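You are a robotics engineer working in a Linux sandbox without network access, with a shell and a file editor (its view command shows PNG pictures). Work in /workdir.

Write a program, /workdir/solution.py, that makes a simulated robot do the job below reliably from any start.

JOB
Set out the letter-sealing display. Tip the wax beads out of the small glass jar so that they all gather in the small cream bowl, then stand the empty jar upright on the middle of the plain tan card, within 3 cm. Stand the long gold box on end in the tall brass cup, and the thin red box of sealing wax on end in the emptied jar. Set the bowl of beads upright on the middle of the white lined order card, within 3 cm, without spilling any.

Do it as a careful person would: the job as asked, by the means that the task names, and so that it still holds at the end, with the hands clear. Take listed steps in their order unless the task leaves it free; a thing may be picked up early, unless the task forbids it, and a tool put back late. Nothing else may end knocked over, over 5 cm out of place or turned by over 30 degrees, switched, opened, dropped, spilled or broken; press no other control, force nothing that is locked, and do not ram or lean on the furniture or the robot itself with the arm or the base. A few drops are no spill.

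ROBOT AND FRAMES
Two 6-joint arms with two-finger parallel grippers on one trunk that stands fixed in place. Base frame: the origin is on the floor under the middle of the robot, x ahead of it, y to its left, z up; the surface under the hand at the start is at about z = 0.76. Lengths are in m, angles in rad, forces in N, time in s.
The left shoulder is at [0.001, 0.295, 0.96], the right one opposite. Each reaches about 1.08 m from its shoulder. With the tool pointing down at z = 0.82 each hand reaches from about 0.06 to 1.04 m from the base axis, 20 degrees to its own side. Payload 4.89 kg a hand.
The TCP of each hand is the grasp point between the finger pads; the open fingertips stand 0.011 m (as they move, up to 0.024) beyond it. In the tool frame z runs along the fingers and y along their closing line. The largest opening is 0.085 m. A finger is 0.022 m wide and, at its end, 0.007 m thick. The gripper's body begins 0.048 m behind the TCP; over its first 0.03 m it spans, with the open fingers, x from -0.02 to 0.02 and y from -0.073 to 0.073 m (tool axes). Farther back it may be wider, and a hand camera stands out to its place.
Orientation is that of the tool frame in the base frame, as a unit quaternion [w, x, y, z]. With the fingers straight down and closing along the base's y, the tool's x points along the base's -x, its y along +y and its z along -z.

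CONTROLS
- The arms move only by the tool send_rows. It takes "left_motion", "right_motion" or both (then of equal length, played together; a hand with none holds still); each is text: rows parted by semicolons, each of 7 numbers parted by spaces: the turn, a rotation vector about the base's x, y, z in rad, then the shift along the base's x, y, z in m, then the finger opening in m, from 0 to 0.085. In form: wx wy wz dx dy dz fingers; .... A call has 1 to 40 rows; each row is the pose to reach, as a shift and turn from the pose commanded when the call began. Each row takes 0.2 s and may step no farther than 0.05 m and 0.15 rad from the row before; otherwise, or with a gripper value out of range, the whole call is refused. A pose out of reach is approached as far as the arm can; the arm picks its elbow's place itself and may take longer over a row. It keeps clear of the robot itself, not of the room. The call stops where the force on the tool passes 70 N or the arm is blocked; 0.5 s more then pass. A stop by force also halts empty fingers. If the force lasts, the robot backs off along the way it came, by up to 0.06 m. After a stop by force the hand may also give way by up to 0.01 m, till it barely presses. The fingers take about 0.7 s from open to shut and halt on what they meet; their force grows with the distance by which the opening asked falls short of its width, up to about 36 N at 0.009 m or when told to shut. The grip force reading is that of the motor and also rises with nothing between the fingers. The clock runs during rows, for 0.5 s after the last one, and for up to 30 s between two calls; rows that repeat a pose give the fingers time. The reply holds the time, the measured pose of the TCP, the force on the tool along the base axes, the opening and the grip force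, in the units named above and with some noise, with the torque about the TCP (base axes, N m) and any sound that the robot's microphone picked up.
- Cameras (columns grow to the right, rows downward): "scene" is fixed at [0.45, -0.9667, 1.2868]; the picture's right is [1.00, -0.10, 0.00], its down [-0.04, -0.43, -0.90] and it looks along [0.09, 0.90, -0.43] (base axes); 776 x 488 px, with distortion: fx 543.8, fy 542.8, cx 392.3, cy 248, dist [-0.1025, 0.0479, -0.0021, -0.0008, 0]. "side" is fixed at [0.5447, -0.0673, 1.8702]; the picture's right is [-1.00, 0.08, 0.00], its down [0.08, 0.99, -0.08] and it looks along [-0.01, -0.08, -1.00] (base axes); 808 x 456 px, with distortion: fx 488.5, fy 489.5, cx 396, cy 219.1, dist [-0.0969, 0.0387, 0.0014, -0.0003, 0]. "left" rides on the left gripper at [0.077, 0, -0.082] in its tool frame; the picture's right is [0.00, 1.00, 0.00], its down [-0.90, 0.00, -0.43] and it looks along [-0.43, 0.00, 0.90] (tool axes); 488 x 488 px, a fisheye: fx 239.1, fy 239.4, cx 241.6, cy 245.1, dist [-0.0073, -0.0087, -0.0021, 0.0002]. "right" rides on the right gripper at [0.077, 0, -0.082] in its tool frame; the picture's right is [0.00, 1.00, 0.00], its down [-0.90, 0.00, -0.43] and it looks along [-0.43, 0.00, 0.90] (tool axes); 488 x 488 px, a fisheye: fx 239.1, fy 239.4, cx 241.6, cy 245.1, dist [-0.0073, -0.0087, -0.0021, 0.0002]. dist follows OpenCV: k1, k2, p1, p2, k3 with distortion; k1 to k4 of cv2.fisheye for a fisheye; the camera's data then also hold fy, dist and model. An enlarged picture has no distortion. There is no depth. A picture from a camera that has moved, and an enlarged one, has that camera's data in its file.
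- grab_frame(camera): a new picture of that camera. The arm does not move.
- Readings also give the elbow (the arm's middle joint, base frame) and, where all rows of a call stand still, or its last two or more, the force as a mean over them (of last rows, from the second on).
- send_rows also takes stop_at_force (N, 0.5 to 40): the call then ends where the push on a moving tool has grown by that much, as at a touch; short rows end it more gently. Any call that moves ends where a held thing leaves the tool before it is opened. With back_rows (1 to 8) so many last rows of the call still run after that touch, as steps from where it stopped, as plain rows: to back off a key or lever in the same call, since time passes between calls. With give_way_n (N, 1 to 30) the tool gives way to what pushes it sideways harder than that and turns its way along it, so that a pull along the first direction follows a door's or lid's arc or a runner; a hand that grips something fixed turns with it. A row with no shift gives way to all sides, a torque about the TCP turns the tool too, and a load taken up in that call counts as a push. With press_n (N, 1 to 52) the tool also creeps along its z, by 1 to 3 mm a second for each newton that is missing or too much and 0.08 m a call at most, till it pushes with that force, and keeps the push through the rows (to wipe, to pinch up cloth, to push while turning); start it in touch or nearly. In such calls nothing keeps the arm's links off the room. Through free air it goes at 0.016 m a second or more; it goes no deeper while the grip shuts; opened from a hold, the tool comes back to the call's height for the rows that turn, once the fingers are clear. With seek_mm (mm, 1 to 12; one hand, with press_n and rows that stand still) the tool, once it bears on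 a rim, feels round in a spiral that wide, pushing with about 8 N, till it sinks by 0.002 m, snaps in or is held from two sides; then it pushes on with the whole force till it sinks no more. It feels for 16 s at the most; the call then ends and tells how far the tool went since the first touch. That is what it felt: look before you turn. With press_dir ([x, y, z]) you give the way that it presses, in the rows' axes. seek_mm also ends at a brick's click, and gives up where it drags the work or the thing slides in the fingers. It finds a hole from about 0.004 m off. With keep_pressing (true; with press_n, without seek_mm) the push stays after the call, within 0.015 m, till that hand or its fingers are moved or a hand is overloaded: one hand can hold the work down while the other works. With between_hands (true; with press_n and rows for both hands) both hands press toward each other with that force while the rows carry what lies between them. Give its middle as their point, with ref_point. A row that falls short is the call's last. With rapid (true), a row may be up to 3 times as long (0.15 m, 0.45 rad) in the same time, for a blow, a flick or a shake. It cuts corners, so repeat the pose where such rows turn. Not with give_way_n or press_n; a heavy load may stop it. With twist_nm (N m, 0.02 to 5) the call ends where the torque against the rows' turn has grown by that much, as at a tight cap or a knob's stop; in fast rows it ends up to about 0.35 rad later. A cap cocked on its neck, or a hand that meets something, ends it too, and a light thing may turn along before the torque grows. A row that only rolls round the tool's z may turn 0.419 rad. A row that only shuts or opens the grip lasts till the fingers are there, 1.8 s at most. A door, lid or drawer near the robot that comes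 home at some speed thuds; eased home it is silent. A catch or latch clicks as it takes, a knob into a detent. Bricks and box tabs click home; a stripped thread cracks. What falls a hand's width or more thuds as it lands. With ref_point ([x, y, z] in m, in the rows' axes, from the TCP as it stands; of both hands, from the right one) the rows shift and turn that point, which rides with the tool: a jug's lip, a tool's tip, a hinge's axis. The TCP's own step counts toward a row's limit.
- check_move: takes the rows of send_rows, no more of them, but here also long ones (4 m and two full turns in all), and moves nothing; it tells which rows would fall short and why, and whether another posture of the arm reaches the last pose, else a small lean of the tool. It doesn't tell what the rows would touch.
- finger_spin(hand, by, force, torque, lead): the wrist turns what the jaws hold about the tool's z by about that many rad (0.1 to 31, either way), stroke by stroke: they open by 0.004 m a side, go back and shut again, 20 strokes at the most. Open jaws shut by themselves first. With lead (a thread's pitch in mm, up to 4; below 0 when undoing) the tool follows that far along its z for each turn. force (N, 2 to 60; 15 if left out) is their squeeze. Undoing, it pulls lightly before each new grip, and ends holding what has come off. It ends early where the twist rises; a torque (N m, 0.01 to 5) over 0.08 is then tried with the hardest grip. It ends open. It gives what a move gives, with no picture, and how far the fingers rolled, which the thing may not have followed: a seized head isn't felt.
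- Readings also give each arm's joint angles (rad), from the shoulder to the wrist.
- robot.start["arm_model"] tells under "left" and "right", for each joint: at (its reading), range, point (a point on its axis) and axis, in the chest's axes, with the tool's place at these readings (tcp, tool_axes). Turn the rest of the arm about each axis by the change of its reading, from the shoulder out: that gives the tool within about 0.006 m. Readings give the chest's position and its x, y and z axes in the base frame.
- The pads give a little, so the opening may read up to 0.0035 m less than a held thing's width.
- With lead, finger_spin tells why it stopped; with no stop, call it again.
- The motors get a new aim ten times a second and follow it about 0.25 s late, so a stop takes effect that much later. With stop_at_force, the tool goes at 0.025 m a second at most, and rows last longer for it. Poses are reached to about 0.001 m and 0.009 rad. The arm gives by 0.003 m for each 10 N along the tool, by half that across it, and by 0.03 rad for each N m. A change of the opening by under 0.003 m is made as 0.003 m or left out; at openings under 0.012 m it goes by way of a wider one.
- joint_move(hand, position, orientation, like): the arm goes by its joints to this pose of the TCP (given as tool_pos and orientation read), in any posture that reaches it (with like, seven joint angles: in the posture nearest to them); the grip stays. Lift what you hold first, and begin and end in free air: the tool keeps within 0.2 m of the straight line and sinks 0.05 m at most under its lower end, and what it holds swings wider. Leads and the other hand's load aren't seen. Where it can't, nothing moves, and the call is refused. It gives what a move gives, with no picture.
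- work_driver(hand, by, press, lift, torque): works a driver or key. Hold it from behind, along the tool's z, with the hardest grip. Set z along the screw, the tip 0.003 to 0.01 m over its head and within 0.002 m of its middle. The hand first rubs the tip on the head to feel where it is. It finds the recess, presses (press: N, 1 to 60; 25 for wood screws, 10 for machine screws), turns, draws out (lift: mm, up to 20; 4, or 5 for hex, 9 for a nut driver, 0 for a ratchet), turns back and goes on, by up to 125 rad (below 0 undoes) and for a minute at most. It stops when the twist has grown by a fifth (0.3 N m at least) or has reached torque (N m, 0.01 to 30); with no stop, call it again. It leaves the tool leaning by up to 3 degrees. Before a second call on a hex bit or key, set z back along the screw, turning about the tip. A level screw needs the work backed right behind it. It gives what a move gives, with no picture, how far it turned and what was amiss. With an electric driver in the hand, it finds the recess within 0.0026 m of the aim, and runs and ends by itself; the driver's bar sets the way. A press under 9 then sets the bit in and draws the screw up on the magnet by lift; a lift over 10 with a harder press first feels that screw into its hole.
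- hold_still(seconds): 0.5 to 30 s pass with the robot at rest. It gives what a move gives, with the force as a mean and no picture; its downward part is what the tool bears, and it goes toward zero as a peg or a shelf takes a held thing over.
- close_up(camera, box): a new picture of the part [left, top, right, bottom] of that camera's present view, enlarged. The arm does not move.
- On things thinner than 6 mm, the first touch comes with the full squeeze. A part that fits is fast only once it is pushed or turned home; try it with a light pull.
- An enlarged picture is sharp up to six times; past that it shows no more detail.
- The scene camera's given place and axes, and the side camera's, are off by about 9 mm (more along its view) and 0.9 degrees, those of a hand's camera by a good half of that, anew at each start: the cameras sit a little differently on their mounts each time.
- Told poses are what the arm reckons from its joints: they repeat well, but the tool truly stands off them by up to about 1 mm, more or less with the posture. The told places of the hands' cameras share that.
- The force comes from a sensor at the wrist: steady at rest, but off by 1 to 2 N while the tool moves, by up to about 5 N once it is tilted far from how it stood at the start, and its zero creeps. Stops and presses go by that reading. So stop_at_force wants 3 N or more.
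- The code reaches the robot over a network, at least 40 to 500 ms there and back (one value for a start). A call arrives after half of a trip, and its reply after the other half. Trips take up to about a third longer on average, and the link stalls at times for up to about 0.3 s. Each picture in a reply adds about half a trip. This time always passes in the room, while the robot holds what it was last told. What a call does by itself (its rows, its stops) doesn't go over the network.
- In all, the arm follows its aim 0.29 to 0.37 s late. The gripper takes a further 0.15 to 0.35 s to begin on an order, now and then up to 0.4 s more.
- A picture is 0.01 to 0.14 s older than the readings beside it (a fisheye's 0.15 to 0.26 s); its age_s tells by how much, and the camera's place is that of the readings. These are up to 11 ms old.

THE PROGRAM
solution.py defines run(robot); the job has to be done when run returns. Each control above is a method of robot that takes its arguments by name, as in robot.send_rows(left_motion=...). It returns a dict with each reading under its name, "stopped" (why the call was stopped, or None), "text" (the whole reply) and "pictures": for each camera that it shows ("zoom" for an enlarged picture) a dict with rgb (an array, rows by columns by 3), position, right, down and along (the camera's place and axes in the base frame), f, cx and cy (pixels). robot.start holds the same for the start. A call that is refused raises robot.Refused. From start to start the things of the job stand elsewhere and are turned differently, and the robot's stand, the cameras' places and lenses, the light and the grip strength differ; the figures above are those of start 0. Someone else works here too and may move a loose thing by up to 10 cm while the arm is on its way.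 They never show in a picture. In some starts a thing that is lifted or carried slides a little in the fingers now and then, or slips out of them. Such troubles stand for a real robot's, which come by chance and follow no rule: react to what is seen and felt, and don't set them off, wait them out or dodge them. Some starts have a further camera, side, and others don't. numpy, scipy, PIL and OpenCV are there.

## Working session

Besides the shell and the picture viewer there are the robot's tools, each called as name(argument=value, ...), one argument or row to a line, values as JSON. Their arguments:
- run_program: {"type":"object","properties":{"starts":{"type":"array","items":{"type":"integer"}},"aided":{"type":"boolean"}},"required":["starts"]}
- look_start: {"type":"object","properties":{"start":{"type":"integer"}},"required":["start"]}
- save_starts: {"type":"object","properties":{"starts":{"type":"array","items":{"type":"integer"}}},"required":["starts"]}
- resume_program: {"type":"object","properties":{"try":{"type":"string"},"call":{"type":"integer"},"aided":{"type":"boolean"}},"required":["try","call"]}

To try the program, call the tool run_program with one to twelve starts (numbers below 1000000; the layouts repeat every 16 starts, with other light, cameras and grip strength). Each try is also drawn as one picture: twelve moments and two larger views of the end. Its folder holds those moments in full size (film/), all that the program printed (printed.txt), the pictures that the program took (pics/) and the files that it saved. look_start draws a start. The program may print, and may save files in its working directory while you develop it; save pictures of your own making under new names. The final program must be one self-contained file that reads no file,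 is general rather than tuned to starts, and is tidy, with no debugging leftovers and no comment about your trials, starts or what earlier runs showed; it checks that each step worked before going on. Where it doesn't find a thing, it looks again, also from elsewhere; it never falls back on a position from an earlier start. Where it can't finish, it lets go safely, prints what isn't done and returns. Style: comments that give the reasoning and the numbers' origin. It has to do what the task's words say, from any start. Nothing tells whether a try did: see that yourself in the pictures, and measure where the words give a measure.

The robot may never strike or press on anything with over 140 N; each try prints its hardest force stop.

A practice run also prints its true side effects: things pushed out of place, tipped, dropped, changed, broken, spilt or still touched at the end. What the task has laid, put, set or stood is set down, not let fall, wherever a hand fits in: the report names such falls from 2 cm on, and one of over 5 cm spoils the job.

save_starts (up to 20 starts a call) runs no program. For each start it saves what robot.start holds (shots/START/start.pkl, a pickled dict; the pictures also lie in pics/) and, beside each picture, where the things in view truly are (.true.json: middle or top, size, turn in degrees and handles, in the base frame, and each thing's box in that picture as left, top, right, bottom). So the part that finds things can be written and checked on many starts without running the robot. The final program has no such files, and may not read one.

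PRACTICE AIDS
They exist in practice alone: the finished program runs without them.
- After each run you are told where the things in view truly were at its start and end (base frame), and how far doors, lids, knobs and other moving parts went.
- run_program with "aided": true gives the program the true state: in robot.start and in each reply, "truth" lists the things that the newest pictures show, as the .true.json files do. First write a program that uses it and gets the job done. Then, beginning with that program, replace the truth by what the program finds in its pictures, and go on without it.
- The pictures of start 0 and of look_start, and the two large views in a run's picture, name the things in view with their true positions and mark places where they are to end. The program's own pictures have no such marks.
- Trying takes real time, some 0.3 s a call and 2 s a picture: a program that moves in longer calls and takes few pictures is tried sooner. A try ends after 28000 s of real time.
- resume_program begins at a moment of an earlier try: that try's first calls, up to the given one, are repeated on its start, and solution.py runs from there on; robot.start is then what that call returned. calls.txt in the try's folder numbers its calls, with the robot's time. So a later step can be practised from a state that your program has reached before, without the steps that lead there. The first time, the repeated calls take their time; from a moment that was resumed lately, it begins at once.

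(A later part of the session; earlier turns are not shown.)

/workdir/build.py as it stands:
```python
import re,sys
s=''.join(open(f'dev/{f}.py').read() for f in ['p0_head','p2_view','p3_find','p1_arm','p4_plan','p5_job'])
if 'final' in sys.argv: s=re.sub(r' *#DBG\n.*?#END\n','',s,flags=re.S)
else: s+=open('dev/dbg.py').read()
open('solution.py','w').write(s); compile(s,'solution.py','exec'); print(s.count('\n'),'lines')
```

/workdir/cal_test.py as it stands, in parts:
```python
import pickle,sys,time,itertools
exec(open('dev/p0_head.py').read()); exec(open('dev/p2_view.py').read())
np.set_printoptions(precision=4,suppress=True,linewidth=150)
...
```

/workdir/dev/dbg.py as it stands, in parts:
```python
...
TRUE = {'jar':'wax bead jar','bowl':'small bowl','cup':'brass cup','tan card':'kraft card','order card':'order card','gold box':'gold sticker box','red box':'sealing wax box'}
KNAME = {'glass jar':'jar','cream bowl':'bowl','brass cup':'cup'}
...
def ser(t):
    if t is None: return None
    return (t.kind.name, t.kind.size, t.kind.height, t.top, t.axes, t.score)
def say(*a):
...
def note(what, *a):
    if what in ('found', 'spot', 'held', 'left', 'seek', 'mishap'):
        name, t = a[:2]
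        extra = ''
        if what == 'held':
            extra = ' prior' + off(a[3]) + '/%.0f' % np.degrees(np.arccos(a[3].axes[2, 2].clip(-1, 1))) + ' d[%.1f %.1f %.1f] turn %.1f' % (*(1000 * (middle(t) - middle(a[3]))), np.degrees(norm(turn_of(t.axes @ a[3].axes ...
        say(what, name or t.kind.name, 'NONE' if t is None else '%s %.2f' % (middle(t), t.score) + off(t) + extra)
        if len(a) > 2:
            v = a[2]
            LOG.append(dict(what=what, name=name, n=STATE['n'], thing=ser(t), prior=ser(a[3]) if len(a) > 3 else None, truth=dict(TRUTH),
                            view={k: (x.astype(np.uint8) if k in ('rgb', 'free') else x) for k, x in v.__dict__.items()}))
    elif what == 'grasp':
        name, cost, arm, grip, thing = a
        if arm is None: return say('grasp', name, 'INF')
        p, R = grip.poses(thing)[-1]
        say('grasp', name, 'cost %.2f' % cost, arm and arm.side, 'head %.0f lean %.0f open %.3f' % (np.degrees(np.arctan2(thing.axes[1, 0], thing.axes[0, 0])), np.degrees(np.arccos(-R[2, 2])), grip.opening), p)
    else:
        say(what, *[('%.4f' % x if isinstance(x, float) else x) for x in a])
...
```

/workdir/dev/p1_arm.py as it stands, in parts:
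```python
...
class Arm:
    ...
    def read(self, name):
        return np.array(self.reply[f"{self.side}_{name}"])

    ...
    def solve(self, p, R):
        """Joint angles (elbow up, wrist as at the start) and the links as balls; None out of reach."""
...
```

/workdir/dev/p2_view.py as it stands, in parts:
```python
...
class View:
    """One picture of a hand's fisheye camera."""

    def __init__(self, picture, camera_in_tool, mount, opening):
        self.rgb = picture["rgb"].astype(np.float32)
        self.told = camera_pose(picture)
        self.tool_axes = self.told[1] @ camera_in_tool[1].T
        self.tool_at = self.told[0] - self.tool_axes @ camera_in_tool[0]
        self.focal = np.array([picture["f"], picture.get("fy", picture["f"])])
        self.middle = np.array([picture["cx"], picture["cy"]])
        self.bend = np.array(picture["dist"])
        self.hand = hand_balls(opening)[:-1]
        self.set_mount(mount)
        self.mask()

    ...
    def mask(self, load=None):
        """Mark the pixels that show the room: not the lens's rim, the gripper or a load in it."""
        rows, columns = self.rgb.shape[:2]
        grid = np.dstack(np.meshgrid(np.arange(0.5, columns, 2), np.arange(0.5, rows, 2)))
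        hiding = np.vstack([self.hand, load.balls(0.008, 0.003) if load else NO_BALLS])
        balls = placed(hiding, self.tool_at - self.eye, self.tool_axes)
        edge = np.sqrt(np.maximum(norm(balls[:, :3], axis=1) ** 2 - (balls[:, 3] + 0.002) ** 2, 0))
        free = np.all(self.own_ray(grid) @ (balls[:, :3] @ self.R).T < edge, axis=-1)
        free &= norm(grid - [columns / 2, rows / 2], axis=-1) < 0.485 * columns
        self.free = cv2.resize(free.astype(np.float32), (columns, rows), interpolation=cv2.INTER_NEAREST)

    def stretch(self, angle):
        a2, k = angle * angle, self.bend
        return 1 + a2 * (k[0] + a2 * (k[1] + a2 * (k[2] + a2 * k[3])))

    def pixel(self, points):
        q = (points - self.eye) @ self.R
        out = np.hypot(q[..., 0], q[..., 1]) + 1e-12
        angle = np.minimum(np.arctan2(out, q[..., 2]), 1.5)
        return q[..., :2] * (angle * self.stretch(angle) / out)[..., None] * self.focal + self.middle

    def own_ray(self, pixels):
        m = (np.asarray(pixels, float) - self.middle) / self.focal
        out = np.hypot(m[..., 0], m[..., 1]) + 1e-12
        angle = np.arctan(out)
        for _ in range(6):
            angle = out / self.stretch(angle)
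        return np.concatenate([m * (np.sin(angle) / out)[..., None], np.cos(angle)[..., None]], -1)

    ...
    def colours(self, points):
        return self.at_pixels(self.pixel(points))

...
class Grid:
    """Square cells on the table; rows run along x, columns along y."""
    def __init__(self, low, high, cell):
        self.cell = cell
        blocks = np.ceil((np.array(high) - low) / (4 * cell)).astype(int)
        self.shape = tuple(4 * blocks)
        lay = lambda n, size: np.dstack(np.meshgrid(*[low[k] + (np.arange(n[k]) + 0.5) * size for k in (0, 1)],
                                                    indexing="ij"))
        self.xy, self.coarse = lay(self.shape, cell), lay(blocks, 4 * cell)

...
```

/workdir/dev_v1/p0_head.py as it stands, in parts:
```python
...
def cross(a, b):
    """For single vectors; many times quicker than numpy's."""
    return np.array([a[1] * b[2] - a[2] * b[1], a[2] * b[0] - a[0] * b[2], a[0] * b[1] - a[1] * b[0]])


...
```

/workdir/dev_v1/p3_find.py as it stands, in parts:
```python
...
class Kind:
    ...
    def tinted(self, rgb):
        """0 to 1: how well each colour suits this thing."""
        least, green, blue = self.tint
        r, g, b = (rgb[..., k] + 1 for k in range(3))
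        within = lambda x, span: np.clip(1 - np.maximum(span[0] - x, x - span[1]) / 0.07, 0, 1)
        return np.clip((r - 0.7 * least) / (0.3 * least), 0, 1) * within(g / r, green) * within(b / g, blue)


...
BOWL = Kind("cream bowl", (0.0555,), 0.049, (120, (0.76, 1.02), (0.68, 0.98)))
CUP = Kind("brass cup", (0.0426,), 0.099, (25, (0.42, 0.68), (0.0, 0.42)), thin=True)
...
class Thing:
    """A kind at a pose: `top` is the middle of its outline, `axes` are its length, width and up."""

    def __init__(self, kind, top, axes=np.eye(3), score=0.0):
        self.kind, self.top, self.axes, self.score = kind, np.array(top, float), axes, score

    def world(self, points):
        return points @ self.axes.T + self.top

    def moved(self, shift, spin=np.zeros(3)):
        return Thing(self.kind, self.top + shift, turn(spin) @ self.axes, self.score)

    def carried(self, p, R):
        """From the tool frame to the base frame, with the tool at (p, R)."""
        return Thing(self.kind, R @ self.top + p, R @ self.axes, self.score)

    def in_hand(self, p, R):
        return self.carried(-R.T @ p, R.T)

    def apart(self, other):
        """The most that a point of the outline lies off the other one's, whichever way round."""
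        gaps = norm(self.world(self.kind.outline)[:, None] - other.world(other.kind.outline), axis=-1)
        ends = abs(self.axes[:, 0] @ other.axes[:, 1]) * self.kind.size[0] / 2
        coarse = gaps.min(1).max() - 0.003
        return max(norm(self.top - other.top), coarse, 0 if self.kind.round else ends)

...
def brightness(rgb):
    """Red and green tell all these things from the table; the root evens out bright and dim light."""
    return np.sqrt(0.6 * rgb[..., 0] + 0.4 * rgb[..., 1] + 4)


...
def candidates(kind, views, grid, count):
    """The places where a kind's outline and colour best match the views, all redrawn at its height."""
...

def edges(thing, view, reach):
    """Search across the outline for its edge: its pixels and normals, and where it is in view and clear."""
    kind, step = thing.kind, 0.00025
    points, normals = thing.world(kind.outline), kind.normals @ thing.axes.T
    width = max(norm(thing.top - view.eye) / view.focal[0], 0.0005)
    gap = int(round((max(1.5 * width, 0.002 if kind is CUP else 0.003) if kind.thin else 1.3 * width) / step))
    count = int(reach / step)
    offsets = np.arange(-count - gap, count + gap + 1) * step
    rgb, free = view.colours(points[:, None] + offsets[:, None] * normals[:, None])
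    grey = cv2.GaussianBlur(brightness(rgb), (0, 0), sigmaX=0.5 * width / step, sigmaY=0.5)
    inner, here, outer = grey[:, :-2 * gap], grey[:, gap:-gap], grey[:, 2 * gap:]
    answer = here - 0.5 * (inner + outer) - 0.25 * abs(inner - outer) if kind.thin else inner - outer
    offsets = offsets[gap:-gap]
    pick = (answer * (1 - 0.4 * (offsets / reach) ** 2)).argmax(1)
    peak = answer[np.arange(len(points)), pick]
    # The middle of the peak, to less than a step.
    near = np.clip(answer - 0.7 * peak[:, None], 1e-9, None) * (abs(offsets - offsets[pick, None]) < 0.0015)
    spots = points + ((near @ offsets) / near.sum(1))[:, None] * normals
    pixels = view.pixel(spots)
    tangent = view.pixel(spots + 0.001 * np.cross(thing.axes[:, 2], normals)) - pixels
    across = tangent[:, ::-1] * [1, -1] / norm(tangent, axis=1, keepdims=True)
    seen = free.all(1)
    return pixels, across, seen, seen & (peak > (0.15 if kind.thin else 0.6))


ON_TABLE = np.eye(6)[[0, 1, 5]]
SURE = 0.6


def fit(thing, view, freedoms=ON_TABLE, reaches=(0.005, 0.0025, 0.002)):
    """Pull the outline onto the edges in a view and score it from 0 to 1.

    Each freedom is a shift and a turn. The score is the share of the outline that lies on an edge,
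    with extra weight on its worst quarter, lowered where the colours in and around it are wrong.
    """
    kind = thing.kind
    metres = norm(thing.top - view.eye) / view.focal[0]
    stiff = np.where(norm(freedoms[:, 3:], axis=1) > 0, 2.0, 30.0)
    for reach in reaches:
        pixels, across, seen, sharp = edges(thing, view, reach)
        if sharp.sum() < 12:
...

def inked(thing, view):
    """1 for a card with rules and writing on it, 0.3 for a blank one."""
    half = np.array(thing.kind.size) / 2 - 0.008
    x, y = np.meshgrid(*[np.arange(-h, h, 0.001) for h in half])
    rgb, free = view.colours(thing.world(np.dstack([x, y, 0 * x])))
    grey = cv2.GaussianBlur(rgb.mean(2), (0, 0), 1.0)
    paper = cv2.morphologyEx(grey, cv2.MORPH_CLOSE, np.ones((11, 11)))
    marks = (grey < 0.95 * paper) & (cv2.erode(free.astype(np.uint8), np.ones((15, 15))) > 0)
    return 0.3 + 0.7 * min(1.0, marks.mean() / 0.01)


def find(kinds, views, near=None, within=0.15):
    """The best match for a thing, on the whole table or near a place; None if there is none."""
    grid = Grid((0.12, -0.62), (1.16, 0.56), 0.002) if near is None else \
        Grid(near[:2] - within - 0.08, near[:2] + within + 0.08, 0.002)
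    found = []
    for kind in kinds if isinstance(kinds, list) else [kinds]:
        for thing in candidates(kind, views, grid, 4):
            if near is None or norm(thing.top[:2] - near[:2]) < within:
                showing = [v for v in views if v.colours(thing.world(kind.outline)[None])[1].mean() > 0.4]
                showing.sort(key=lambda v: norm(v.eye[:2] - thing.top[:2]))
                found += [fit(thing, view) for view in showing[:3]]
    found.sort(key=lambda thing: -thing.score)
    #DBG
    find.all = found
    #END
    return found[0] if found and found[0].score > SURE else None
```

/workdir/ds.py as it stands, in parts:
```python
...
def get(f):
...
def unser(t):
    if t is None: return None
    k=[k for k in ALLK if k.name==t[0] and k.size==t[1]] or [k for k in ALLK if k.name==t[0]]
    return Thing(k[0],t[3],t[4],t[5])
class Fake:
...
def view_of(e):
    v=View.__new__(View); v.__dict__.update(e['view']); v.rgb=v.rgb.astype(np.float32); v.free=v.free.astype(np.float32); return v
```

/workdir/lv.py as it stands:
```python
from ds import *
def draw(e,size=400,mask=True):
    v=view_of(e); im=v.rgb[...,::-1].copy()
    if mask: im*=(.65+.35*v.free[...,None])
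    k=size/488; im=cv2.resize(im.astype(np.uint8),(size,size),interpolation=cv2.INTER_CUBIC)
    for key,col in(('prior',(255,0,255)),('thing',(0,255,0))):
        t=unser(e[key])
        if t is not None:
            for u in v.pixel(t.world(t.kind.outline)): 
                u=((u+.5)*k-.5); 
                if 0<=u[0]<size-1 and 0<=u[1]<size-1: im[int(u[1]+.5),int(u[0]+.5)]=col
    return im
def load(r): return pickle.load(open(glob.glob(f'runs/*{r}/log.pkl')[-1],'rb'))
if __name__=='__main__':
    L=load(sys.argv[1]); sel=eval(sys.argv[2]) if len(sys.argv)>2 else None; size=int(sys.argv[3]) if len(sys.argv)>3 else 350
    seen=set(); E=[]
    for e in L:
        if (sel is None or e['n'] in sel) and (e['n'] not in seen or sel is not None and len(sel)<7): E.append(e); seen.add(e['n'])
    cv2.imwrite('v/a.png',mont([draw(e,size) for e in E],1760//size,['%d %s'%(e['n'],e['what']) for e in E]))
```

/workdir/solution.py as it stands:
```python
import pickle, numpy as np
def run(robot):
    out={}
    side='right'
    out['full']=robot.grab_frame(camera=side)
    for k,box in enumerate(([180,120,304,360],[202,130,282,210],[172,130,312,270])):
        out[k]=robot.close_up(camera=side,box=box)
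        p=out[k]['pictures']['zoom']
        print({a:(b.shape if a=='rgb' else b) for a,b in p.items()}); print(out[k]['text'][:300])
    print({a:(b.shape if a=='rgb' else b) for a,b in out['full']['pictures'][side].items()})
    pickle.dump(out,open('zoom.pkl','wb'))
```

resume_program(
  try="011_start6",
  call=206,
  aided=true,
)

```text
start 6: the program ran to its end; ended at 364 s after 4 calls; force stops 0; side effects: brass cup was pushed out of place; wax stick box is still touched; picture: runs/012_start6/film.png
truly, at the start (base frame, m): wax bead jar middle [0.382, -0.141, 0.802], turned -137.0 degrees; small bowl middle [0.321, 0.156, 0.784], turned 63.0 degrees; kraft card middle [0.5, 0.18, 0.76], turned -93.0 degrees; gold sticker box middle [0.816, 0.125, 0.775], turned -169.0 degrees; brass cup top [0.974, 0.073, 0.764], turned -90.0 degrees; sealing wax box middle [0.812, 0.272, 0.783], turned -90.0 degrees; bead jar top [0.382, -0.141, 0.764], turned -137.0 degrees; order card middle [0.7, -0.055, 0.76], turned -88.0 degrees; sticker pack middle [0.582, 0.382, 0.825], turned -90.0 degrees; sticker pack middle [0.496, 0.395, 0.817], turned -90.0 degrees; sticker pack middle [0.524, 0.4, 0.819], turned -90.0 degrees; sticker pack middle [0.538, 0.405, 0.821], turned -90.0 degrees; sticker pack middle [0.566, 0.398, 0.817], turned -90.0 degrees; sticker pack middle [0.609, 0.384, 0.822], turned -90.0 degrees; sticker pack middle [0.595, 0.395, 0.819], turned -90.0 degrees; sticker pack middle [0.552, 0.413, 0.817], turned -90.0 degrees
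truly, at the end (base frame, m): wax bead jar middle [0.5, 0.181, 0.803], turned 139.0 degrees; small bowl middle [0.321, 0.156, 0.784], turned 63.0 degrees; kraft card middle [0.5, 0.18, 0.76], turned -93.0 degrees; gold sticker box middle [0.951, 0.087, 0.81], turned -21.0 degrees; brass cup top [0.911, 0.015, 0.764], turned -63.0 degrees; sealing wax box middle [0.496, 0.191, 0.919], turned -162.0 degrees; bead jar top [0.5, 0.181, 0.765], turned 139.0 degrees; order card middle [0.7, -0.055, 0.76], turned -88.0 degrees; greeting card box middle [0.683, 0.221, 0.793], turned -90.0 degrees; greeting card box middle [0.699, 0.102, 0.793], turned -90.0 degrees; greeting card box middle [0.683, 0.221, 0.771], turned -90.0 degrees; greeting card box middle [0.699, 0.102, 0.771], turned -90.0 degrees; sticker pack middle [0.582, 0.382, 0.825], turned -90.0 degrees; sticker pack middle [0.496, 0.395, 0.817], turned -90.0 degrees; sticker pack middle [0.524, 0.4, 0.819], turned -90.0 degrees; sticker pack middle [0.609, 0.384, 0.822], turned -90.0 degrees
truly, parts that move: postal scale tare button slides from 0 (shut) to 2 (open) mm: -0 at the start, -0 to -0 on the way, -0 at the end; stamp frame slides from 0 (shut) to 14 (open) mm: -0 at the start, -0 to -0 on the way, -0 at the end; second small drawer slides from 0 (shut) to 50 (open) mm: 0 at the start, 0 to 0 on the way, 0 at the end
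{'position': array([0.5429, 0.0494, 0.945 ]), 'right': array([-0.949 , -0.3153,  0.0025]), 'down': array([-0.0576,  0.1808,  0.9819]), 'along': array([-0.3101,  0.9316, -0.1897]), 'f': 431.8, 'cx': 243.0, 'cy': 256.3, 'age_s': 0.213, 'rgb': (488, 488, 3)}
1.81 times; it has an f, cx and cy of its own
{'position': array([0.5429, 0.0494, 0.945 ]), 'right': array([-0.949 , -0.3154,  0.0024]), 'down': array([-0.0576,  0.1808,  0.9819]), 'along': array([-0.3101,  0.9316, -0.1897]), 'f': 1279.6, 'cx': 241.4, 'cy': 676.7, 'age_s': 0.224, 'rgb': (488, 488, 3)}
5.35 times; it has an f, cx and cy of its own
{'position': array([0.5429, 0.0494, 0.945 ]), 'right': array([-0.949 , -0.3154,  0.0024]), 'down': array([-0.0576,  0.1808,  0.9819]), 'along': array([-0.3101,  0.9316, -0.1897]), 'f': 740.7, 'cx': 242.2, 'cy': 404.3, 'age_s': 0.234, 'rgb': (488, 488, 3)}
3.10 times; it has an f, cx and cy of its own
{'position': array([0.5429, 0.0494, 0.945 ]), 'right': array([-0.949 , -0.3153,  0.0024]), 'down': array([-0.0576,  0.1808,  0.9819]), 'along': array([-0.31  ,  0.9316, -0.1897]), 'f': 239.1, 'cx': 241.6, 'cy': 245.1, 'fy': 239.4, 'dist': array([-0.0073, -0.0087, -0.0021,  0.0002]), 'model': 'fisheye', 'age_s': 0.236, 'rgb': (488, 488, 3)}
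```

```bash
cd /workdir && python build.py && python - <<'EOF'
import pickle,cv2,numpy as np
o=pickle.load(open('runs/012_start6/zoom.pkl','rb'))
f=o['full']['pictures']['right']['rgb']
ims=[o[k]['pictures']['zoom']['rgb'] for k in (0,2,1)]+[cv2.resize(f[130:210,202:282],(488,488),interpolation=cv2.INTER_CUBIC)]
cv2.imwrite('v/a.png',np.hstack(ims)[...,::-1])
z=ims[2]
print(z[400,160:200].astype(int).T)
EOF
```

```text
1381 lines
[[ 65  66  64  65  65  64  65  67  66  67  98 151 180 197 212 222 224 223
  224 224 222 223 223 222 221 219 222 229 222 201 180 173 175 179 178 178
  177 178 176 176]
 [ 47  47  44  45  45  44  44  44  37  28  49  91 115 132 147 158 161 162
  163 163 161 161 161 161 161 159 161 164 146 110  75  60  59  63  61  61
   59  59  59  59]
 [ 38  39  37  37  35  34  36  36  28  14  24  51  62  68  76  84  86  86
   88  89  87  87  87  86  86  85  86  92  85  67  48  44  49  52  51  50
   48  50  49  48]]
```

View /workdir/v/a.png

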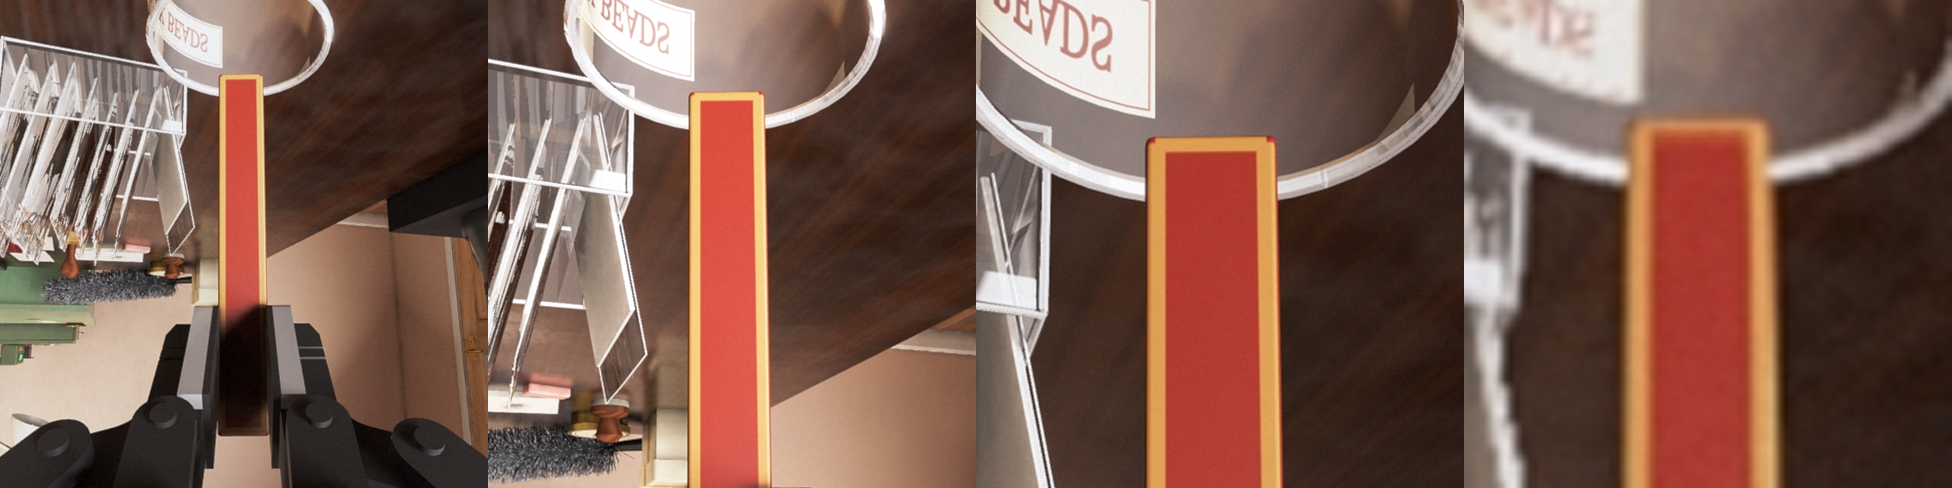

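```bash
cd /workdir
python - <<'EOF'
def sub(f,a,b,n=1):
    s=open(f).read(); assert a in s,(f,a); open(f,'w').write(s.replace(a,b,n))
f='dev/p2_view.py'
sub(f,'''"""One picture of a hand's fisheye camera."""''','''"""One picture of a hand's camera: a fisheye picture, or a close-up, which has no distortion."""''')
sub(f,'''        self.bend = np.array(picture["dist"])
''','''        self.bend = picture.get("dist")
''')
sub(f,'''        free &= norm(grid - [columns / 2, rows / 2], axis=-1) < 0.485 * columns
''','''        if self.bend is not None:
            free &= norm(grid - [columns / 2, rows / 2], axis=-1) < 0.485 * columns
''')
sub(f,'''    def stretch(self, angle):
        a2''','''    def stretch(self, angle):
        if self.bend is None:
            return np.tan(angle) / angle
        a2''')
sub(f,'''        for _ in range(6):
            angle = out''','''        for _ in range(0 if self.bend is None else 6):
            angle = out''')
f='dev/p3_find.py'
s=open(f).read()
a=s.index('def edges(thing'); b=s.index('def inked(')
s=s[:a]+'''def edges(thing, view, reach):
    """Search across the outline for its edge: its pixels and normals, and where it is in view and clear."""
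    kind, step = thing.kind, 0.00025
    points, normals = thing.world(kind.outline), kind.normals @ thing.axes.T
    width = max(norm(thing.top - view.eye) / view.focal[0], 0.0005)
    gap = int(round((max(1.5 * width, 0.002 if kind is CUP else 0.003) if kind.thin else 1.3 * width) / step))
    count = int(reach / step)
    offsets = np.arange(-count - gap, count + gap + 1) * step
    rgb, free = view.colours(points[:, None] + offsets[:, None] * normals[:, None])
    rgb = cv2.GaussianBlur(np.dstack([brightness(rgb), np.sqrt(rgb + 4)]), (0, 0), sigmaX=0.5 * width / step, sigmaY=0.5)
    inner, here, outer = rgb[:, :-2 * gap], rgb[:, gap:-gap], rgb[:, 2 * gap:]
    if kind.thin:
        answer = (here - 0.5 * (inner + outer) - 0.25 * abs(inner - outer))[..., 0]
    else:
        # Against glare or white paper the step goes the other way, or is one of colour; it counts for half.
        answer = np.maximum((inner - outer)[..., 0], 0.5 * abs(inner - outer).max(-1))
    offsets = offsets[gap:-gap]
    pick = (answer * (1 - 0.4 * (offsets / reach) ** 2)).argmax(1)
    peak = answer[np.arange(len(points)), pick]
    # The middle of the peak, to less than a step.
    near = np.clip(answer - 0.7 * peak[:, None], 1e-9, None) * (abs(offsets - offsets[pick, None]) < 0.0015)
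    spots = points + ((near @ offsets) / near.sum(1))[:, None] * normals
    pixels = view.pixel(spots)
    tangent = view.pixel(spots + 0.001 * np.cross(thing.axes[:, 2], normals)) - pixels
    across = tangent[:, ::-1] * [1, -1] / norm(tangent, axis=1, keepdims=True)
    seen = free.all(1)
    return pixels, across, seen, seen & (peak > (0.15 if kind.thin else 0.5))


# A freedom is a shift and a turn, of the size by which a fit may well be off at its start.
ON_TABLE = np.diag([0.004, 0.004, 0, 0, 0, 0.07])[[0, 1, 5]]
SURE = 0.6


def fit(thing, view, freedoms=ON_TABLE, reaches=(0.005, 0.0025, 0.002)):
    """Pull the outline onto the edges in a view; also tells which points are in view, and which on an edge."""
    kind, x = thing.kind, np.zeros(len(freedoms))
    metres = norm(thing.top - view.eye) / view.focal[0]
    at = lambda x: thing.moved(*np.split(x @ freedoms, 2))
    for reach in reaches:
        pixels, across, seen, sharp = edges(at(x), view, reach)
        misses = lambda x: ((view.pixel(at(x).world(kind.outline)) - pixels) * across).sum(1) * metres
        slopes = np.column_stack([misses(x + 0.1 * unit) - misses(x) for unit in np.eye(len(x))]) / 0.1
        for _ in range(5):
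            # Edges share their errors with their neighbours, so each counts as good to only 2 mm.
            weights = sharp / (1 + (4 * misses(x) / reach) ** 2) / 0.002 ** 2
            x = x - np.linalg.solve(slopes.T * weights @ slopes + np.eye(len(x)), slopes.T * weights @ misses(x) + x)
    # Bright things bloom by about a pixel; the bowl is hand-made and a millimetre out of round.
    return at(x), seen, sharp & (abs(misses(x)) < 0.0008 + 0.6 * metres + (0.001 if kind is BOWL else 0))


def rated(thing, view):
    """A candidate, fitted to a view and scored from 0 to 1.

    The score is the share of the outline that lies on an edge, with extra weight on its worst quarter,
    lowered where the colours in and around it are wrong.
    """
    kind = thing.kind
    thing, seen, hit = fit(thing, view)
    quarters = [kind.sides == k for k in range(4) if seen[kind.sides == k].sum() >= 4]
    shares = [hit[quarter].sum() / seen[quarter].sum() for quarter in quarters]
    inside, free = view.colours(thing.world(kind.inside))
    if len(shares) < 3 or free.sum() < 20:
        return 0.0, thing
    score = (0.6 * np.mean(shares) + 0.4 * min(shares)) * (0.7 + 0.1 * (len(shares) - 1))
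    score *= min(1.0, 0.4 + seen.mean()) * (0.2 + 0.8 * min(1.0, kind.tinted(inside)[free].mean() / 0.6))
    if not kind.thin:
        # Where the same colour goes on beyond the outline, this is part of something larger.
        beyond = view.colours(thing.world(kind.outline + 0.005 * kind.normals)[None])[0][0]
        alike = norm(beyond / np.median(inside[free], axis=0).clip(20) - 1, axis=1) < 0.35
        score *= 1 - 0.8 * max(0.0, (alike & seen).sum() / seen.sum() - 0.1)
    return score * (inked(thing, view) if kind.inked else 1.0), thing


def track(thing, view):
    """The thing, if a view bears out that it is still where it was; part of its outline is enough for that."""
    fitted, seen, hit = fit(thing, view)
    #DBG
    track.last = (seen.mean(), hit.sum() / max(seen.sum(), 1), fitted.apart(thing))
    #END
    if seen.mean() > 0.3 and hit.sum() > 0.7 * seen.sum() and fitted.apart(thing) < 0.007:
        return fitted
    return None


'''+s[b:]
a=s.index('def find(kinds')
s=s[:a]+'''def find(kinds, views, near=None, within=0.15):
    """(score, thing) of the best match, on the whole table or near a place."""
    grid = Grid((0.12, -0.62), (1.16, 0.56), 0.002) if near is None else \\
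        Grid(near[:2] - within - 0.08, near[:2] + within + 0.08, 0.002)
    found = [(0.0, None)]
    for kind in kinds:
        for thing in candidates(kind, views, grid, 4):
            if near is None or norm(thing.top[:2] - near[:2]) < within:
                showing = [v for v in views if v.colours(thing.world(kind.outline)[None])[1].mean() > 0.4]
                showing.sort(key=lambda v: norm(v.eye[:2] - thing.top[:2]))
                found += [rated(thing, view) for view in showing[:3]]
    #DBG
    find.all = sorted(found[1:], key=lambda match: -match[0])
    #END
    return max(found, key=lambda match: match[0])


# ---------------------------------------------------------------- how a load lies in the fingers

def stripe(box, view):
    """Measure a held box's upper face (on the red box, the panel inside the gold border) in a view.

    The view is redrawn on the plane of `box`, in which the face need no longer lie. Returns the places
    along that plane where the face comes out of the fingers and where it ends, and its widths there;
    None if no such stripe shows.
    """
    length, width = box.kind.size
    along, across = np.arange(-length / 2, length / 2 + 0.025, 0.0004), np.linspace(-0.75, 0.75, 211) * width
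    rgb, free = view.colours(box.world(np.dstack([*np.meshgrid(along, across, indexing="ij"), np.zeros((len(along), 211))])))
    clear = np.nonzero(free[:, 25:-25].all(1))[0]
    clear = clear[clear >= clear[np.argmax(along[clear] > 0)] - np.argmax(np.diff(clear[along[clear] <= 0][::-1], append=-9) < -1) - 1] if len(clear) else clear
    if len(clear) < 60:
        return None
    along = along[clear]
    gap = max(2, int(round(1.2 * norm(box.top - view.eye) / view.focal[0] / (across[1] - across[0]))))
    root = cv2.GaussianBlur(np.sqrt(rgb[clear] + 4), (0, 0), sigmaX=gap / 3, sigmaY=1)
    hue = root / norm(root, axis=-1, keepdims=True)
    alike = np.exp(-(norm(hue - np.median(hue[:50, 85:-85], axis=(0, 1)), axis=-1) / 0.07) ** 2)
    step = norm(np.roll(root, gap, 1) - np.roll(root, -gap, 1), axis=-1)
    rows, share = np.arange(len(along)), np.linspace(0, 1, len(along))
    lines, support = [], alike[:, 85:-85].mean(1)
    for sign in (-1, 1):
        # Each side is the straight line with the longest run of edge that has the box's colour inside.
        edge = step / (step + 1.5) * np.roll(alike, sign * 2 * gap, 1)
        ends = np.array(list(product(range(38, 96), range(24, 100))))
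        columns = 105 + sign * np.rint(ends[:, :1] + (ends[:, 1:] - ends[:, :1]) * share).astype(int)
        columns = columns[np.cumsum(edge[rows, columns] - 0.25, axis=1).max(1).argmax()]
        support = support + 1.5 * edge[rows, columns]
        window = np.clip(columns[:, None] + np.arange(-gap - 1, gap + 2), 0, 210)
        peaks = step[rows[:, None], window]
        near = np.clip(peaks - 0.6 * peaks.max(1, keepdims=True), 1e-9, None)
        lines.append(((near * across[window]).sum(1) / near.sum(1), edge[rows, columns]))
    middle = np.median(root[:, 75:-75], axis=1)
    drop = norm(np.roll(middle, 2, 0) - np.roll(middle, -2, 0), axis=1) * np.roll(alike[:, 85:-85].mean(1), 4)
    drop[:25], drop[-3:] = 0, 0
    last = np.argmax(np.cumsum(support - 1.2) + 40 * drop / (drop + 3))
    last += np.argmax(drop[max(last - 3, 0):last + 4]) - 3
    if last < 30 or support[:last].mean() < 1.4:
        return None
    widths = 0
    for sign, (places, trust) in zip((-1, 1), lines):
        weights = trust = trust * (rows < last - 5)
        for _ in range(5):
            line = np.polyfit(along, places, 1, w=weights)
            weights = trust / np.hypot(1, (np.polyval(line, along) - places) / (0.003 * width))
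        widths = widths + sign * np.polyval(line, along[[0, last]])
    #DBG
    stripe.last = (rgb[clear], last, support[:last].mean(), lines, across)
    #END
    return along[[0, last]], widths


def from_stripe(box, view, places, widths, panel):
    """Where a box lies that shows as this stripe: each end is as much farther off as it looks too narrow."""
    near, far = (view.eye + (box.world(np.array([place, 0, 0])) - view.eye) * panel / width
                 for place, width in zip(places, widths))
    side = box.axes[:, 1]
    length = far - near - ((far - near) @ side) * side
    length /= norm(length)
    top = far - (box.kind.size[0] - box.kind.size[1] + panel) / 2 * length
    return Thing(box.kind, top - ((top - box.top) @ side) * side, np.column_stack([length, side, cross(length, side)]))

'''
s=s.replace('''    def __init__(self, kind, top, axes=np.eye(3), score=0.0):
        self.kind, self.top, self.axes, self.score = kind, np.array(top, float), axes, score''','''    def __init__(self, kind, top, axes=np.eye(3)):
        self.kind, self.top, self.axes = kind, np.array(top, float), axes''').replace(', self.score)',')')
open(f,'w').write(s)
sub('ds.py','Thing(k[0],t[3],t[4],t[5])','Thing(k[0],t[3],t[4])')
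sub('dev/dbg.py','t.axes, t.score)','t.axes, 0)')
sub('dev/dbg.py',"'%s %.2f' % (middle(t), t.score)","'%s' % middle(t)")
EOF
cat > t11.py <<'EOF'
from lv import *
# held boxes vs truth
def tr(e,t): return e['truth'].get(TRUE[KNAME.get(t.kind.name,t.kind.name)])
ims=[]
for r in sys.argv[1:]:
    L=load(r); ref=None; s=''
    for e in L:
        if e['what']=='left': 
            if s: print(r,s)
            ref=None; s=''
        if e['what']!='held' or 'box' not in e['prior'][0]: continue
        v=view_of(e); p=unser(e['prior'])
        if ref is None: ref=p.in_hand(v.tool_at,v.tool_axes); panel=None; s=p.kind.name[0]
        box=ref.carried(v.tool_at,v.tool_axes); T=tr(e,p)
        if s.count('|')>7: continue
        m=stripe(box,v)
        if m is None: s+=' |%d none'%e['n']; continue
        if panel is None: panel=m[1].mean(); s+=' %.1f'%(1000*panel)
        b=from_stripe(box,v,*m,panel); d=1000*(middle(b)-T['centre'])
        tilt=np.degrees(np.arccos(b.axes[2,2]))
        s+=' |%d %.0fmm %+.0fd s%.1f'%(e['n'],norm(d),tilt-T['tilt'],stripe.last[2])
    if s: print(r,s)
EOF
OMP_NUM_THREADS=1 python t11.py 011_start0 011_start2 011_start4 011_start5 011_start6 011_start7 011_start9 011_start10
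```

```text
011_start0 g 37.5 |120 1mm +1d s2.9 |123 1mm +0d s3.1 |126 2mm +2d s2.0 |129 4mm -3d s3.1 |132 1mm -1d s2.9 |137 43mm +20d s1.5
011_start0 r 9.7 |155 2mm +1d s2.7 |158 1mm +2d s3.0 |161 1mm +2d s2.9 |164 0mm +3d s2.4 |167 1mm +2d s2.7 |170 1mm +3d s2.8 |175 28mm -3d s2.5
011_start2 r 9.4 |119 2mm +3d s3.0
011_start2 g 37.4 |137 1mm +1d s3.1 |140 2mm +1d s3.0 |143 4mm +3d s2.4 |146 4mm -2d s3.0 |149 2mm -2d s2.8 |154 22mm +39d s1.4
011_start2 r 9.3 |172 2mm +2d s2.7 |175 2mm +3d s2.6 |178 3mm +1d s2.9 |181 2mm -1d s2.6 |184 17mm -2d s2.5 |189 39mm -3d s2.2
011_start4 r 9.3 |119 2mm +2d s3.0
011_start4 g 37.2 |137 1mm +0d s3.2 |140 1mm +1d s3.2 |143 1mm +0d s2.4 |146 2mm -1d s3.1 |149 1mm -1d s3.2 |154 38mm +22d s1.5
011_start4 r 9.6 |172 2mm +3d s2.8 |175 2mm +2d s2.7 |178 2mm -1d s3.0 |181 2mm -4d s2.4 |184 36mm -7d s2.6 |189 35mm -1d s2.0
011_start5 r 9.3 |163 2mm +1d s3.1
011_start5 g 36.6 |181 2mm +1d s3.0 |184 2mm +1d s3.1 |187 1mm -0d s2.0 |190 2mm +0d s2.9 |193 2mm -1d s3.2 |198 none
011_start6 g 37.1 |131 2mm +1d s3.3 |134 2mm -0d s3.3 |137 1mm +0d s3.2 |140 11mm -15d s2.9 |144 48mm -10d s2.0 |152 10mm -13d s2.9 |156 7mm -10d s3.0 |160 24mm -23d s2.3
011_start6 r 9.3 |194 2mm +1d s2.9 |197 2mm +2d s2.8 |200 1mm +2d s3.0 |203 1mm +2d s2.9 |206 1mm +1d s2.9 |210 1mm +3d s2.8 |218 1mm +1d s2.9 |225 1mm +1d s2.9
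011_start7 r 9.3 |119 3mm +5d s2.9
011_start7 g 37.6 |137 1mm +0d s3.1 |140 1mm +2d s2.9 |143 24mm +0d s2.1 |146 3mm -2d s2.8 |149 0mm -3d s3.0 |154 none
011_start7 r 9.3 |172 1mm +2d s2.8 |175 1mm +4d s2.8 |178 1mm +2d s3.0 |181 2mm +3d s2.8 |184 31mm -2d s2.4 |189 41mm +3d s2.1
011_start9 r 9.6 |116 3mm +5d s3.1
011_start9 g 37.3 |134 1mm +0d s2.8 |137 0mm +1d s3.2 |140 1mm -0d s2.4 |143 4mm -3d s3.2 |146 1mm -1d s3.4 |151 44mm -4d s1.5
011_start9 r 9.6 |170 1mm -1d s2.9 |173 1mm -0d s2.7 |176 2mm +1d s3.0 |179 2mm -1d s3.2 |182 2mm +3d s2.9 |186 4mm +2d s3.0 |193 3mm +2d s2.9 |197 3mm +2d s3.0
011_start10 g 37.4 |122 1mm +0d s3.2 |125 1mm +1d s3.0 |128 1mm -0d s3.0 |131 2mm -5d s3.2 |136 44mm -7d s1.5
011_start10 r 9.6 |154 1mm +1d s3.0 |157 3mm +3d s2.9 |160 1mm -5d s2.9 |163 2mm -4d s3.0 |166 1mm -4d s2.7 |171 4mm +1d s2.4
```

```bash
cd /workdir && cat > t12.py <<'EOF'
from lv import *
ims=[]
for a in sys.argv[1:]:
    r,n=a.split(':'); e=[e for e in load(r) if e['n']==int(n) and e['what']=='held'][0]
    v=view_of(e); stripe(unser(e['prior']),v); rgb,last,s,lines,across=stripe.last
    im=np.zeros((330,211,3),np.uint8); im[:len(rgb)]=np.clip(rgb*1.4,0,255)[...,::-1]; im=cv2.resize(im,None,fx=1.2,fy=1.5)
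    cv2.line(im,(0,int(last*1.5)),(40,int(last*1.5)),(0,255,0))
    for pl,tr in lines:
        for k in range(0,len(pl),3): im[int(k*1.5),int(1.2*np.interp(pl[k],across,np.arange(211)))]=(0,255,0) if tr[k]>.3 else (255,0,255)
    ims.append(im[::-1])
cv2.imwrite('v/a.png',np.hstack(ims))
EOF
python t12.py 011_start2:184 011_start4:184 011_start7:184 011_start7:143 011_start6:140 011_start10:131 011_start10:160
```

```text
(no output)
```

View /workdir/v/a.png

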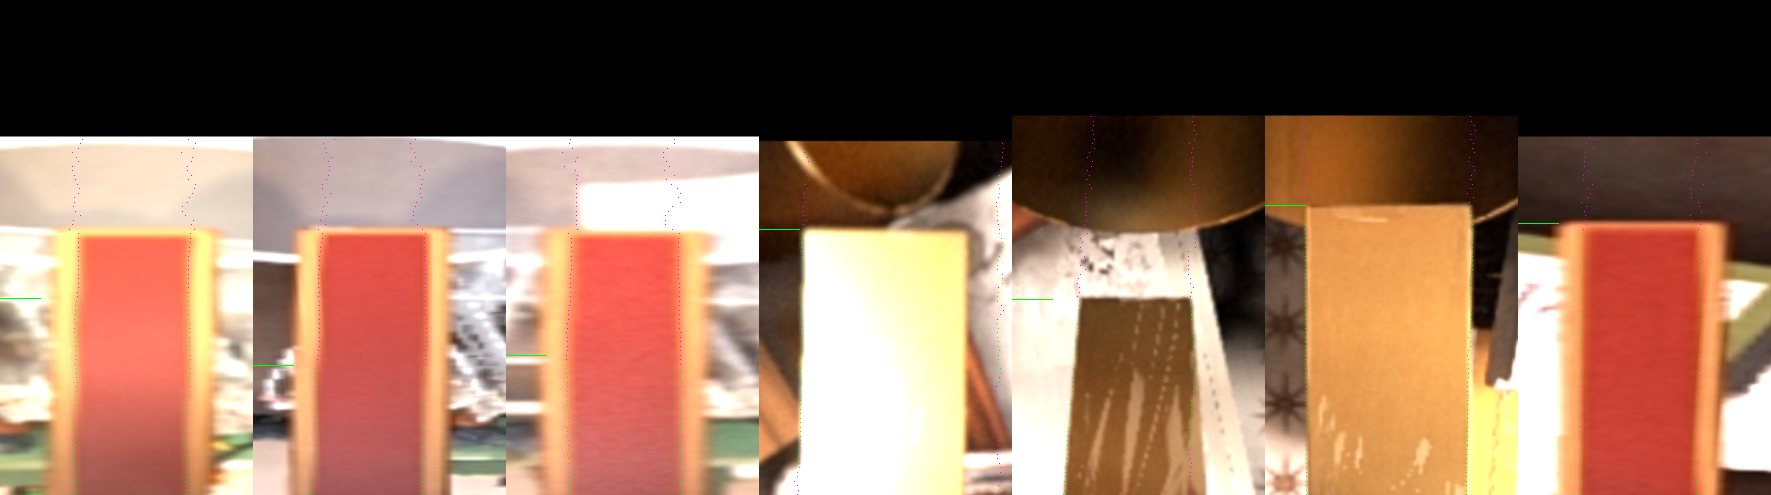

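```bash
cd /workdir && python - <<'EOF'
f='dev/p3_find.py'
s=open(f).read()
a=s.index('def stripe(box')
s=s[:a]+'''def stripe(box, view, panel):
    """Measure a held box's upper face in a view: on the red box, the panel inside the gold border.

    The view is redrawn on the plane of `box`, in which the face, about `panel` wide, need no longer lie.
    Returns the places along that plane where the face comes out of the fingers and where it ends, and
    its widths there; None if no such stripe shows.
    """
    length, width = box.kind.size
    cell, half = width / 140, 105
    along, across = np.arange(-length / 2, length / 2 + 0.02, 0.0004), np.arange(-half, half + 1) * cell
    x, y = np.meshgrid(along, across, indexing="ij")
    rgb, free = view.colours(box.world(np.dstack([x, y, 0 * x])))
    first = np.nonzero(~free[:, 25:-25].all(1) & (along < 0.02))[0].max(initial=0) + 1
    along, rows = along[first:], np.arange(len(along) - first)
    gap = max(2, int(round(1.2 * norm(box.top - view.eye) / view.focal[0] / cell)))
    root = cv2.GaussianBlur(np.sqrt(rgb[first:] + 4), (0, 0), sigmaX=gap / 3, sigmaY=1)
    step = norm(np.roll(root, gap, 1) - np.roll(root, -gap, 1), axis=-1)
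    # Sheen changes the colour smoothly, so the face's sides are the first sharp steps out from its middle.
    sides = np.array([step[:, half::-1], step[:, half:]])
    crossed = np.maximum.accumulate(np.pad(sides, ((0, 0), (0, 0), (2 * gap + 1, 0))), axis=2)[..., :half + 1]
    edge = sides / (sides + 1.5) / (1 + (crossed / 2.5) ** 2)
    # Try all pairs of straight sides: the face may be from a third farther off to a fifth nearer.
    ends = np.array(list(product(*[np.arange(least, 1.25, 0.012) for least in (0.68, 0.5)])))
    scale = ends[:, :1] + (ends[:, 1:] - ends[:, :1]) * rows / rows[-1]
    signs, foot, best = np.array([-1, 1])[:, None, None], (view.eye - box.top) @ box.axes[:, 1], -np.inf
    for offset in np.linspace(-0.0012, 0.0012, 7):
        tried = np.rint((scale * panel / 2 + signs * (offset + foot * (1 - scale))) / cell).astype(int).clip(0, half)
        left, right = edge[0, rows, tried[0]], edge[1, rows, tried[1]]
        runs = np.cumsum(left + right + np.minimum(left, right) - 0.6, axis=1)
        if runs.max() > best:
            k = runs.max(1).argmax()
            best, run, columns = runs.max(), runs[k], tried[:, k]
    # It ends where the sides end and the colour down the middle jumps; a border makes two jumps in 2 mm.
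    middle = np.median(root[:, half - 25:half + 26], axis=1)
    jump = np.pad(norm(middle[4:] - middle[:-4], axis=1), 2)
    last = np.argmax(run + 40 * jump / (jump + 3))
    if last < 30 or run[last] < 0.15 * last:
        return None
    last += np.argmax(jump[last - 9:last + 3] > 0.4 * jump[last]) - 9
    last += np.argmax(np.diff(jump[last:], append=0) < 0)
    # The sides to less than a cell, and the straight lines through them.
    window = (columns[..., None] + np.arange(-gap - 1, gap + 2)).clip(0, half)[:, :last - 5]
    peaks = np.take_along_axis(sides[:, :last - 5], window, 2)
    near = np.clip(peaks - 0.6 * peaks.max(2, keepdims=True), 1e-9, None)
    places = (near * window).sum(2) / near.sum(2)
    trust = np.take_along_axis(edge[:, :last - 5], np.rint(places[..., None]).astype(int), 2)[..., 0]
    miss, widths = places - columns[:, :last - 5], 0
    for side in (0, 1):
        for _ in range(4):
            line = np.polyfit(rows[:last - 5], places[side], 1, w=trust[side] / (1 + (miss[side] / 1.5) ** 2) + 1e-6)
            miss[side] = places[side] - np.polyval(line, rows[:last - 5])
        widths = widths + cell * np.polyval(line, [0, last])
    #DBG
    stripe.last = (rgb[first:], last, run[last] / last, [(-places[0] * cell, trust[0]), (places[1] * cell, trust[1])], across)
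    #END
    return along[[0, last]], widths


'''+s[s.index('def from_stripe'):]
open(f,'w').write(s)
s=open('t11.py').read().replace('m=stripe(box,v)','m=stripe(box,v,panel or .85*box.kind.size[1])').replace("if s.count('|')>7: continue","if s.count('|')>7 or (p.axes[2,2]<.2 and T['centre'][2]<.91): continue"); open('t11.py','w').write(s)
s=open('t12.py').read().replace("stripe(unser(e['prior']),v)","stripe(unser(e['prior']),v,.0095 if 'red' in e['prior'][0] else .0374)"); open('t12.py','w').write(s)
EOF
time OMP_NUM_THREADS=1 python t11.py 011_start0 011_start2 011_start4 011_start5 011_start6 011_start7 011_start9 011_start10 | sed 's/ s\([0-9]\)/,\1/g'
```

```text
011_start0 g 37.5 |120 1mm +1d,1.7 |123 1mm +0d,1.4 |126 2mm +0d,1.2 |129 4mm -3d,1.3 |132 1mm +0d,1.1
011_start0 r 9.7 |155 1mm +1d,1.5 |158 1mm +1d,1.5 |161 8mm +2d,1.3 |164 1mm +3d,1.4 |167 1mm +2d,1.3 |170 1mm +3d,1.2
011_start2 r 9.3 |119 2mm -0d,1.5
011_start2 g 37.4 |137 1mm +1d,1.6 |140 2mm +1d,1.2 |143 3mm -1d,1.6 |146 5mm -2d,1.3 |149 2mm -2d,1.1
011_start2 r 9.4 |172 2mm +2d,1.4 |175 2mm +2d,1.5 |178 2mm +1d,1.5 |181 2mm +2d,1.4 |184 2mm +3d,1.4
011_start4 r 11.4 |119 2mm +0d,0.5
011_start4 g 37.1 |137 1mm +2d,1.7 |140 1mm +1d,1.5 |143 1mm +0d,1.6 |146 2mm -2d,1.4 |149 1mm -1d,1.3
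011_start4 r 9.6 |172 1mm +1d,1.0 |175 3mm +2d,1.4 |178 2mm -1d,1.6 |181 2mm -4d,1.6 |184 2mm -4d,1.5
011_start5 r 9.3 |163 2mm +3d,1.5
011_start5 g 36.5 |181 1mm +0d,1.7 |184 1mm +1d,1.4 |187 1mm -0d,1.3 |190 3mm -2d,1.1 |193 2mm -1d,1.4
011_start6 g 37.1 |131 2mm +1d,0.8 |134 2mm -0d,1.1 |137 1mm +0d,1.5 |140 3mm +0d,0.5 |152 3mm +0d,0.5 |156 3mm -0d,0.5 |168 2mm -0d,0.5 |172 2mm -1d,0.6
011_start6 r 9.3 |194 2mm +1d,1.5 |197 3mm +4d,1.5 |200 4mm -4d,1.6 |203 4mm -3d,1.6 |206 3mm -5d,1.6 |218 3mm -3d,1.6 |225 3mm -3d,1.6 |235 4mm -4d,1.6
011_start7 r 9.3 |119 2mm +4d,1.4
011_start7 g 37.2 |137 1mm +1d,1.4 |140 1mm +2d,1.1 |143 2mm +0d,1.3 |146 2mm -0d,1.1 |149 1mm -2d,1.3
011_start7 r 9.2 |172 1mm +1d,1.4 |175 1mm +3d,1.3 |178 1mm +2d,1.5 |181 2mm +3d,1.5 |184 2mm +4d,1.3
011_start9 r 9.6 |116 2mm +4d,1.5
011_start9 g 37.3 |134 1mm +0d,1.7 |137 0mm +1d,1.5 |140 1mm -0d,1.6 |143 4mm -4d,1.6 |146 1mm -0d,1.5
011_start9 r 9.6 |170 1mm +0d,1.6 |173 1mm -0d,1.6 |176 1mm +0d,1.6 |179 1mm -0d,1.7 |182 3mm +2d,1.7 |193 4mm +2d,1.7 |203 3mm +1d,1.7 |213 4mm +1d,1.7
011_start10 g 37.3 |122 1mm +0d,0.6 |125 1mm +0d,0.5 |128 1mm +0d,1.0 |131 2mm -5d,1.2
011_start10 r 9.6 |154 2mm +2d,1.4 |157 3mm +5d,1.5 |160 1mm -3d,1.5 |163 1mm -0d,1.6 |166 1mm +1d,1.6
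real	0m10.494s
user	0m9.693s
sys	0m0.764s
```

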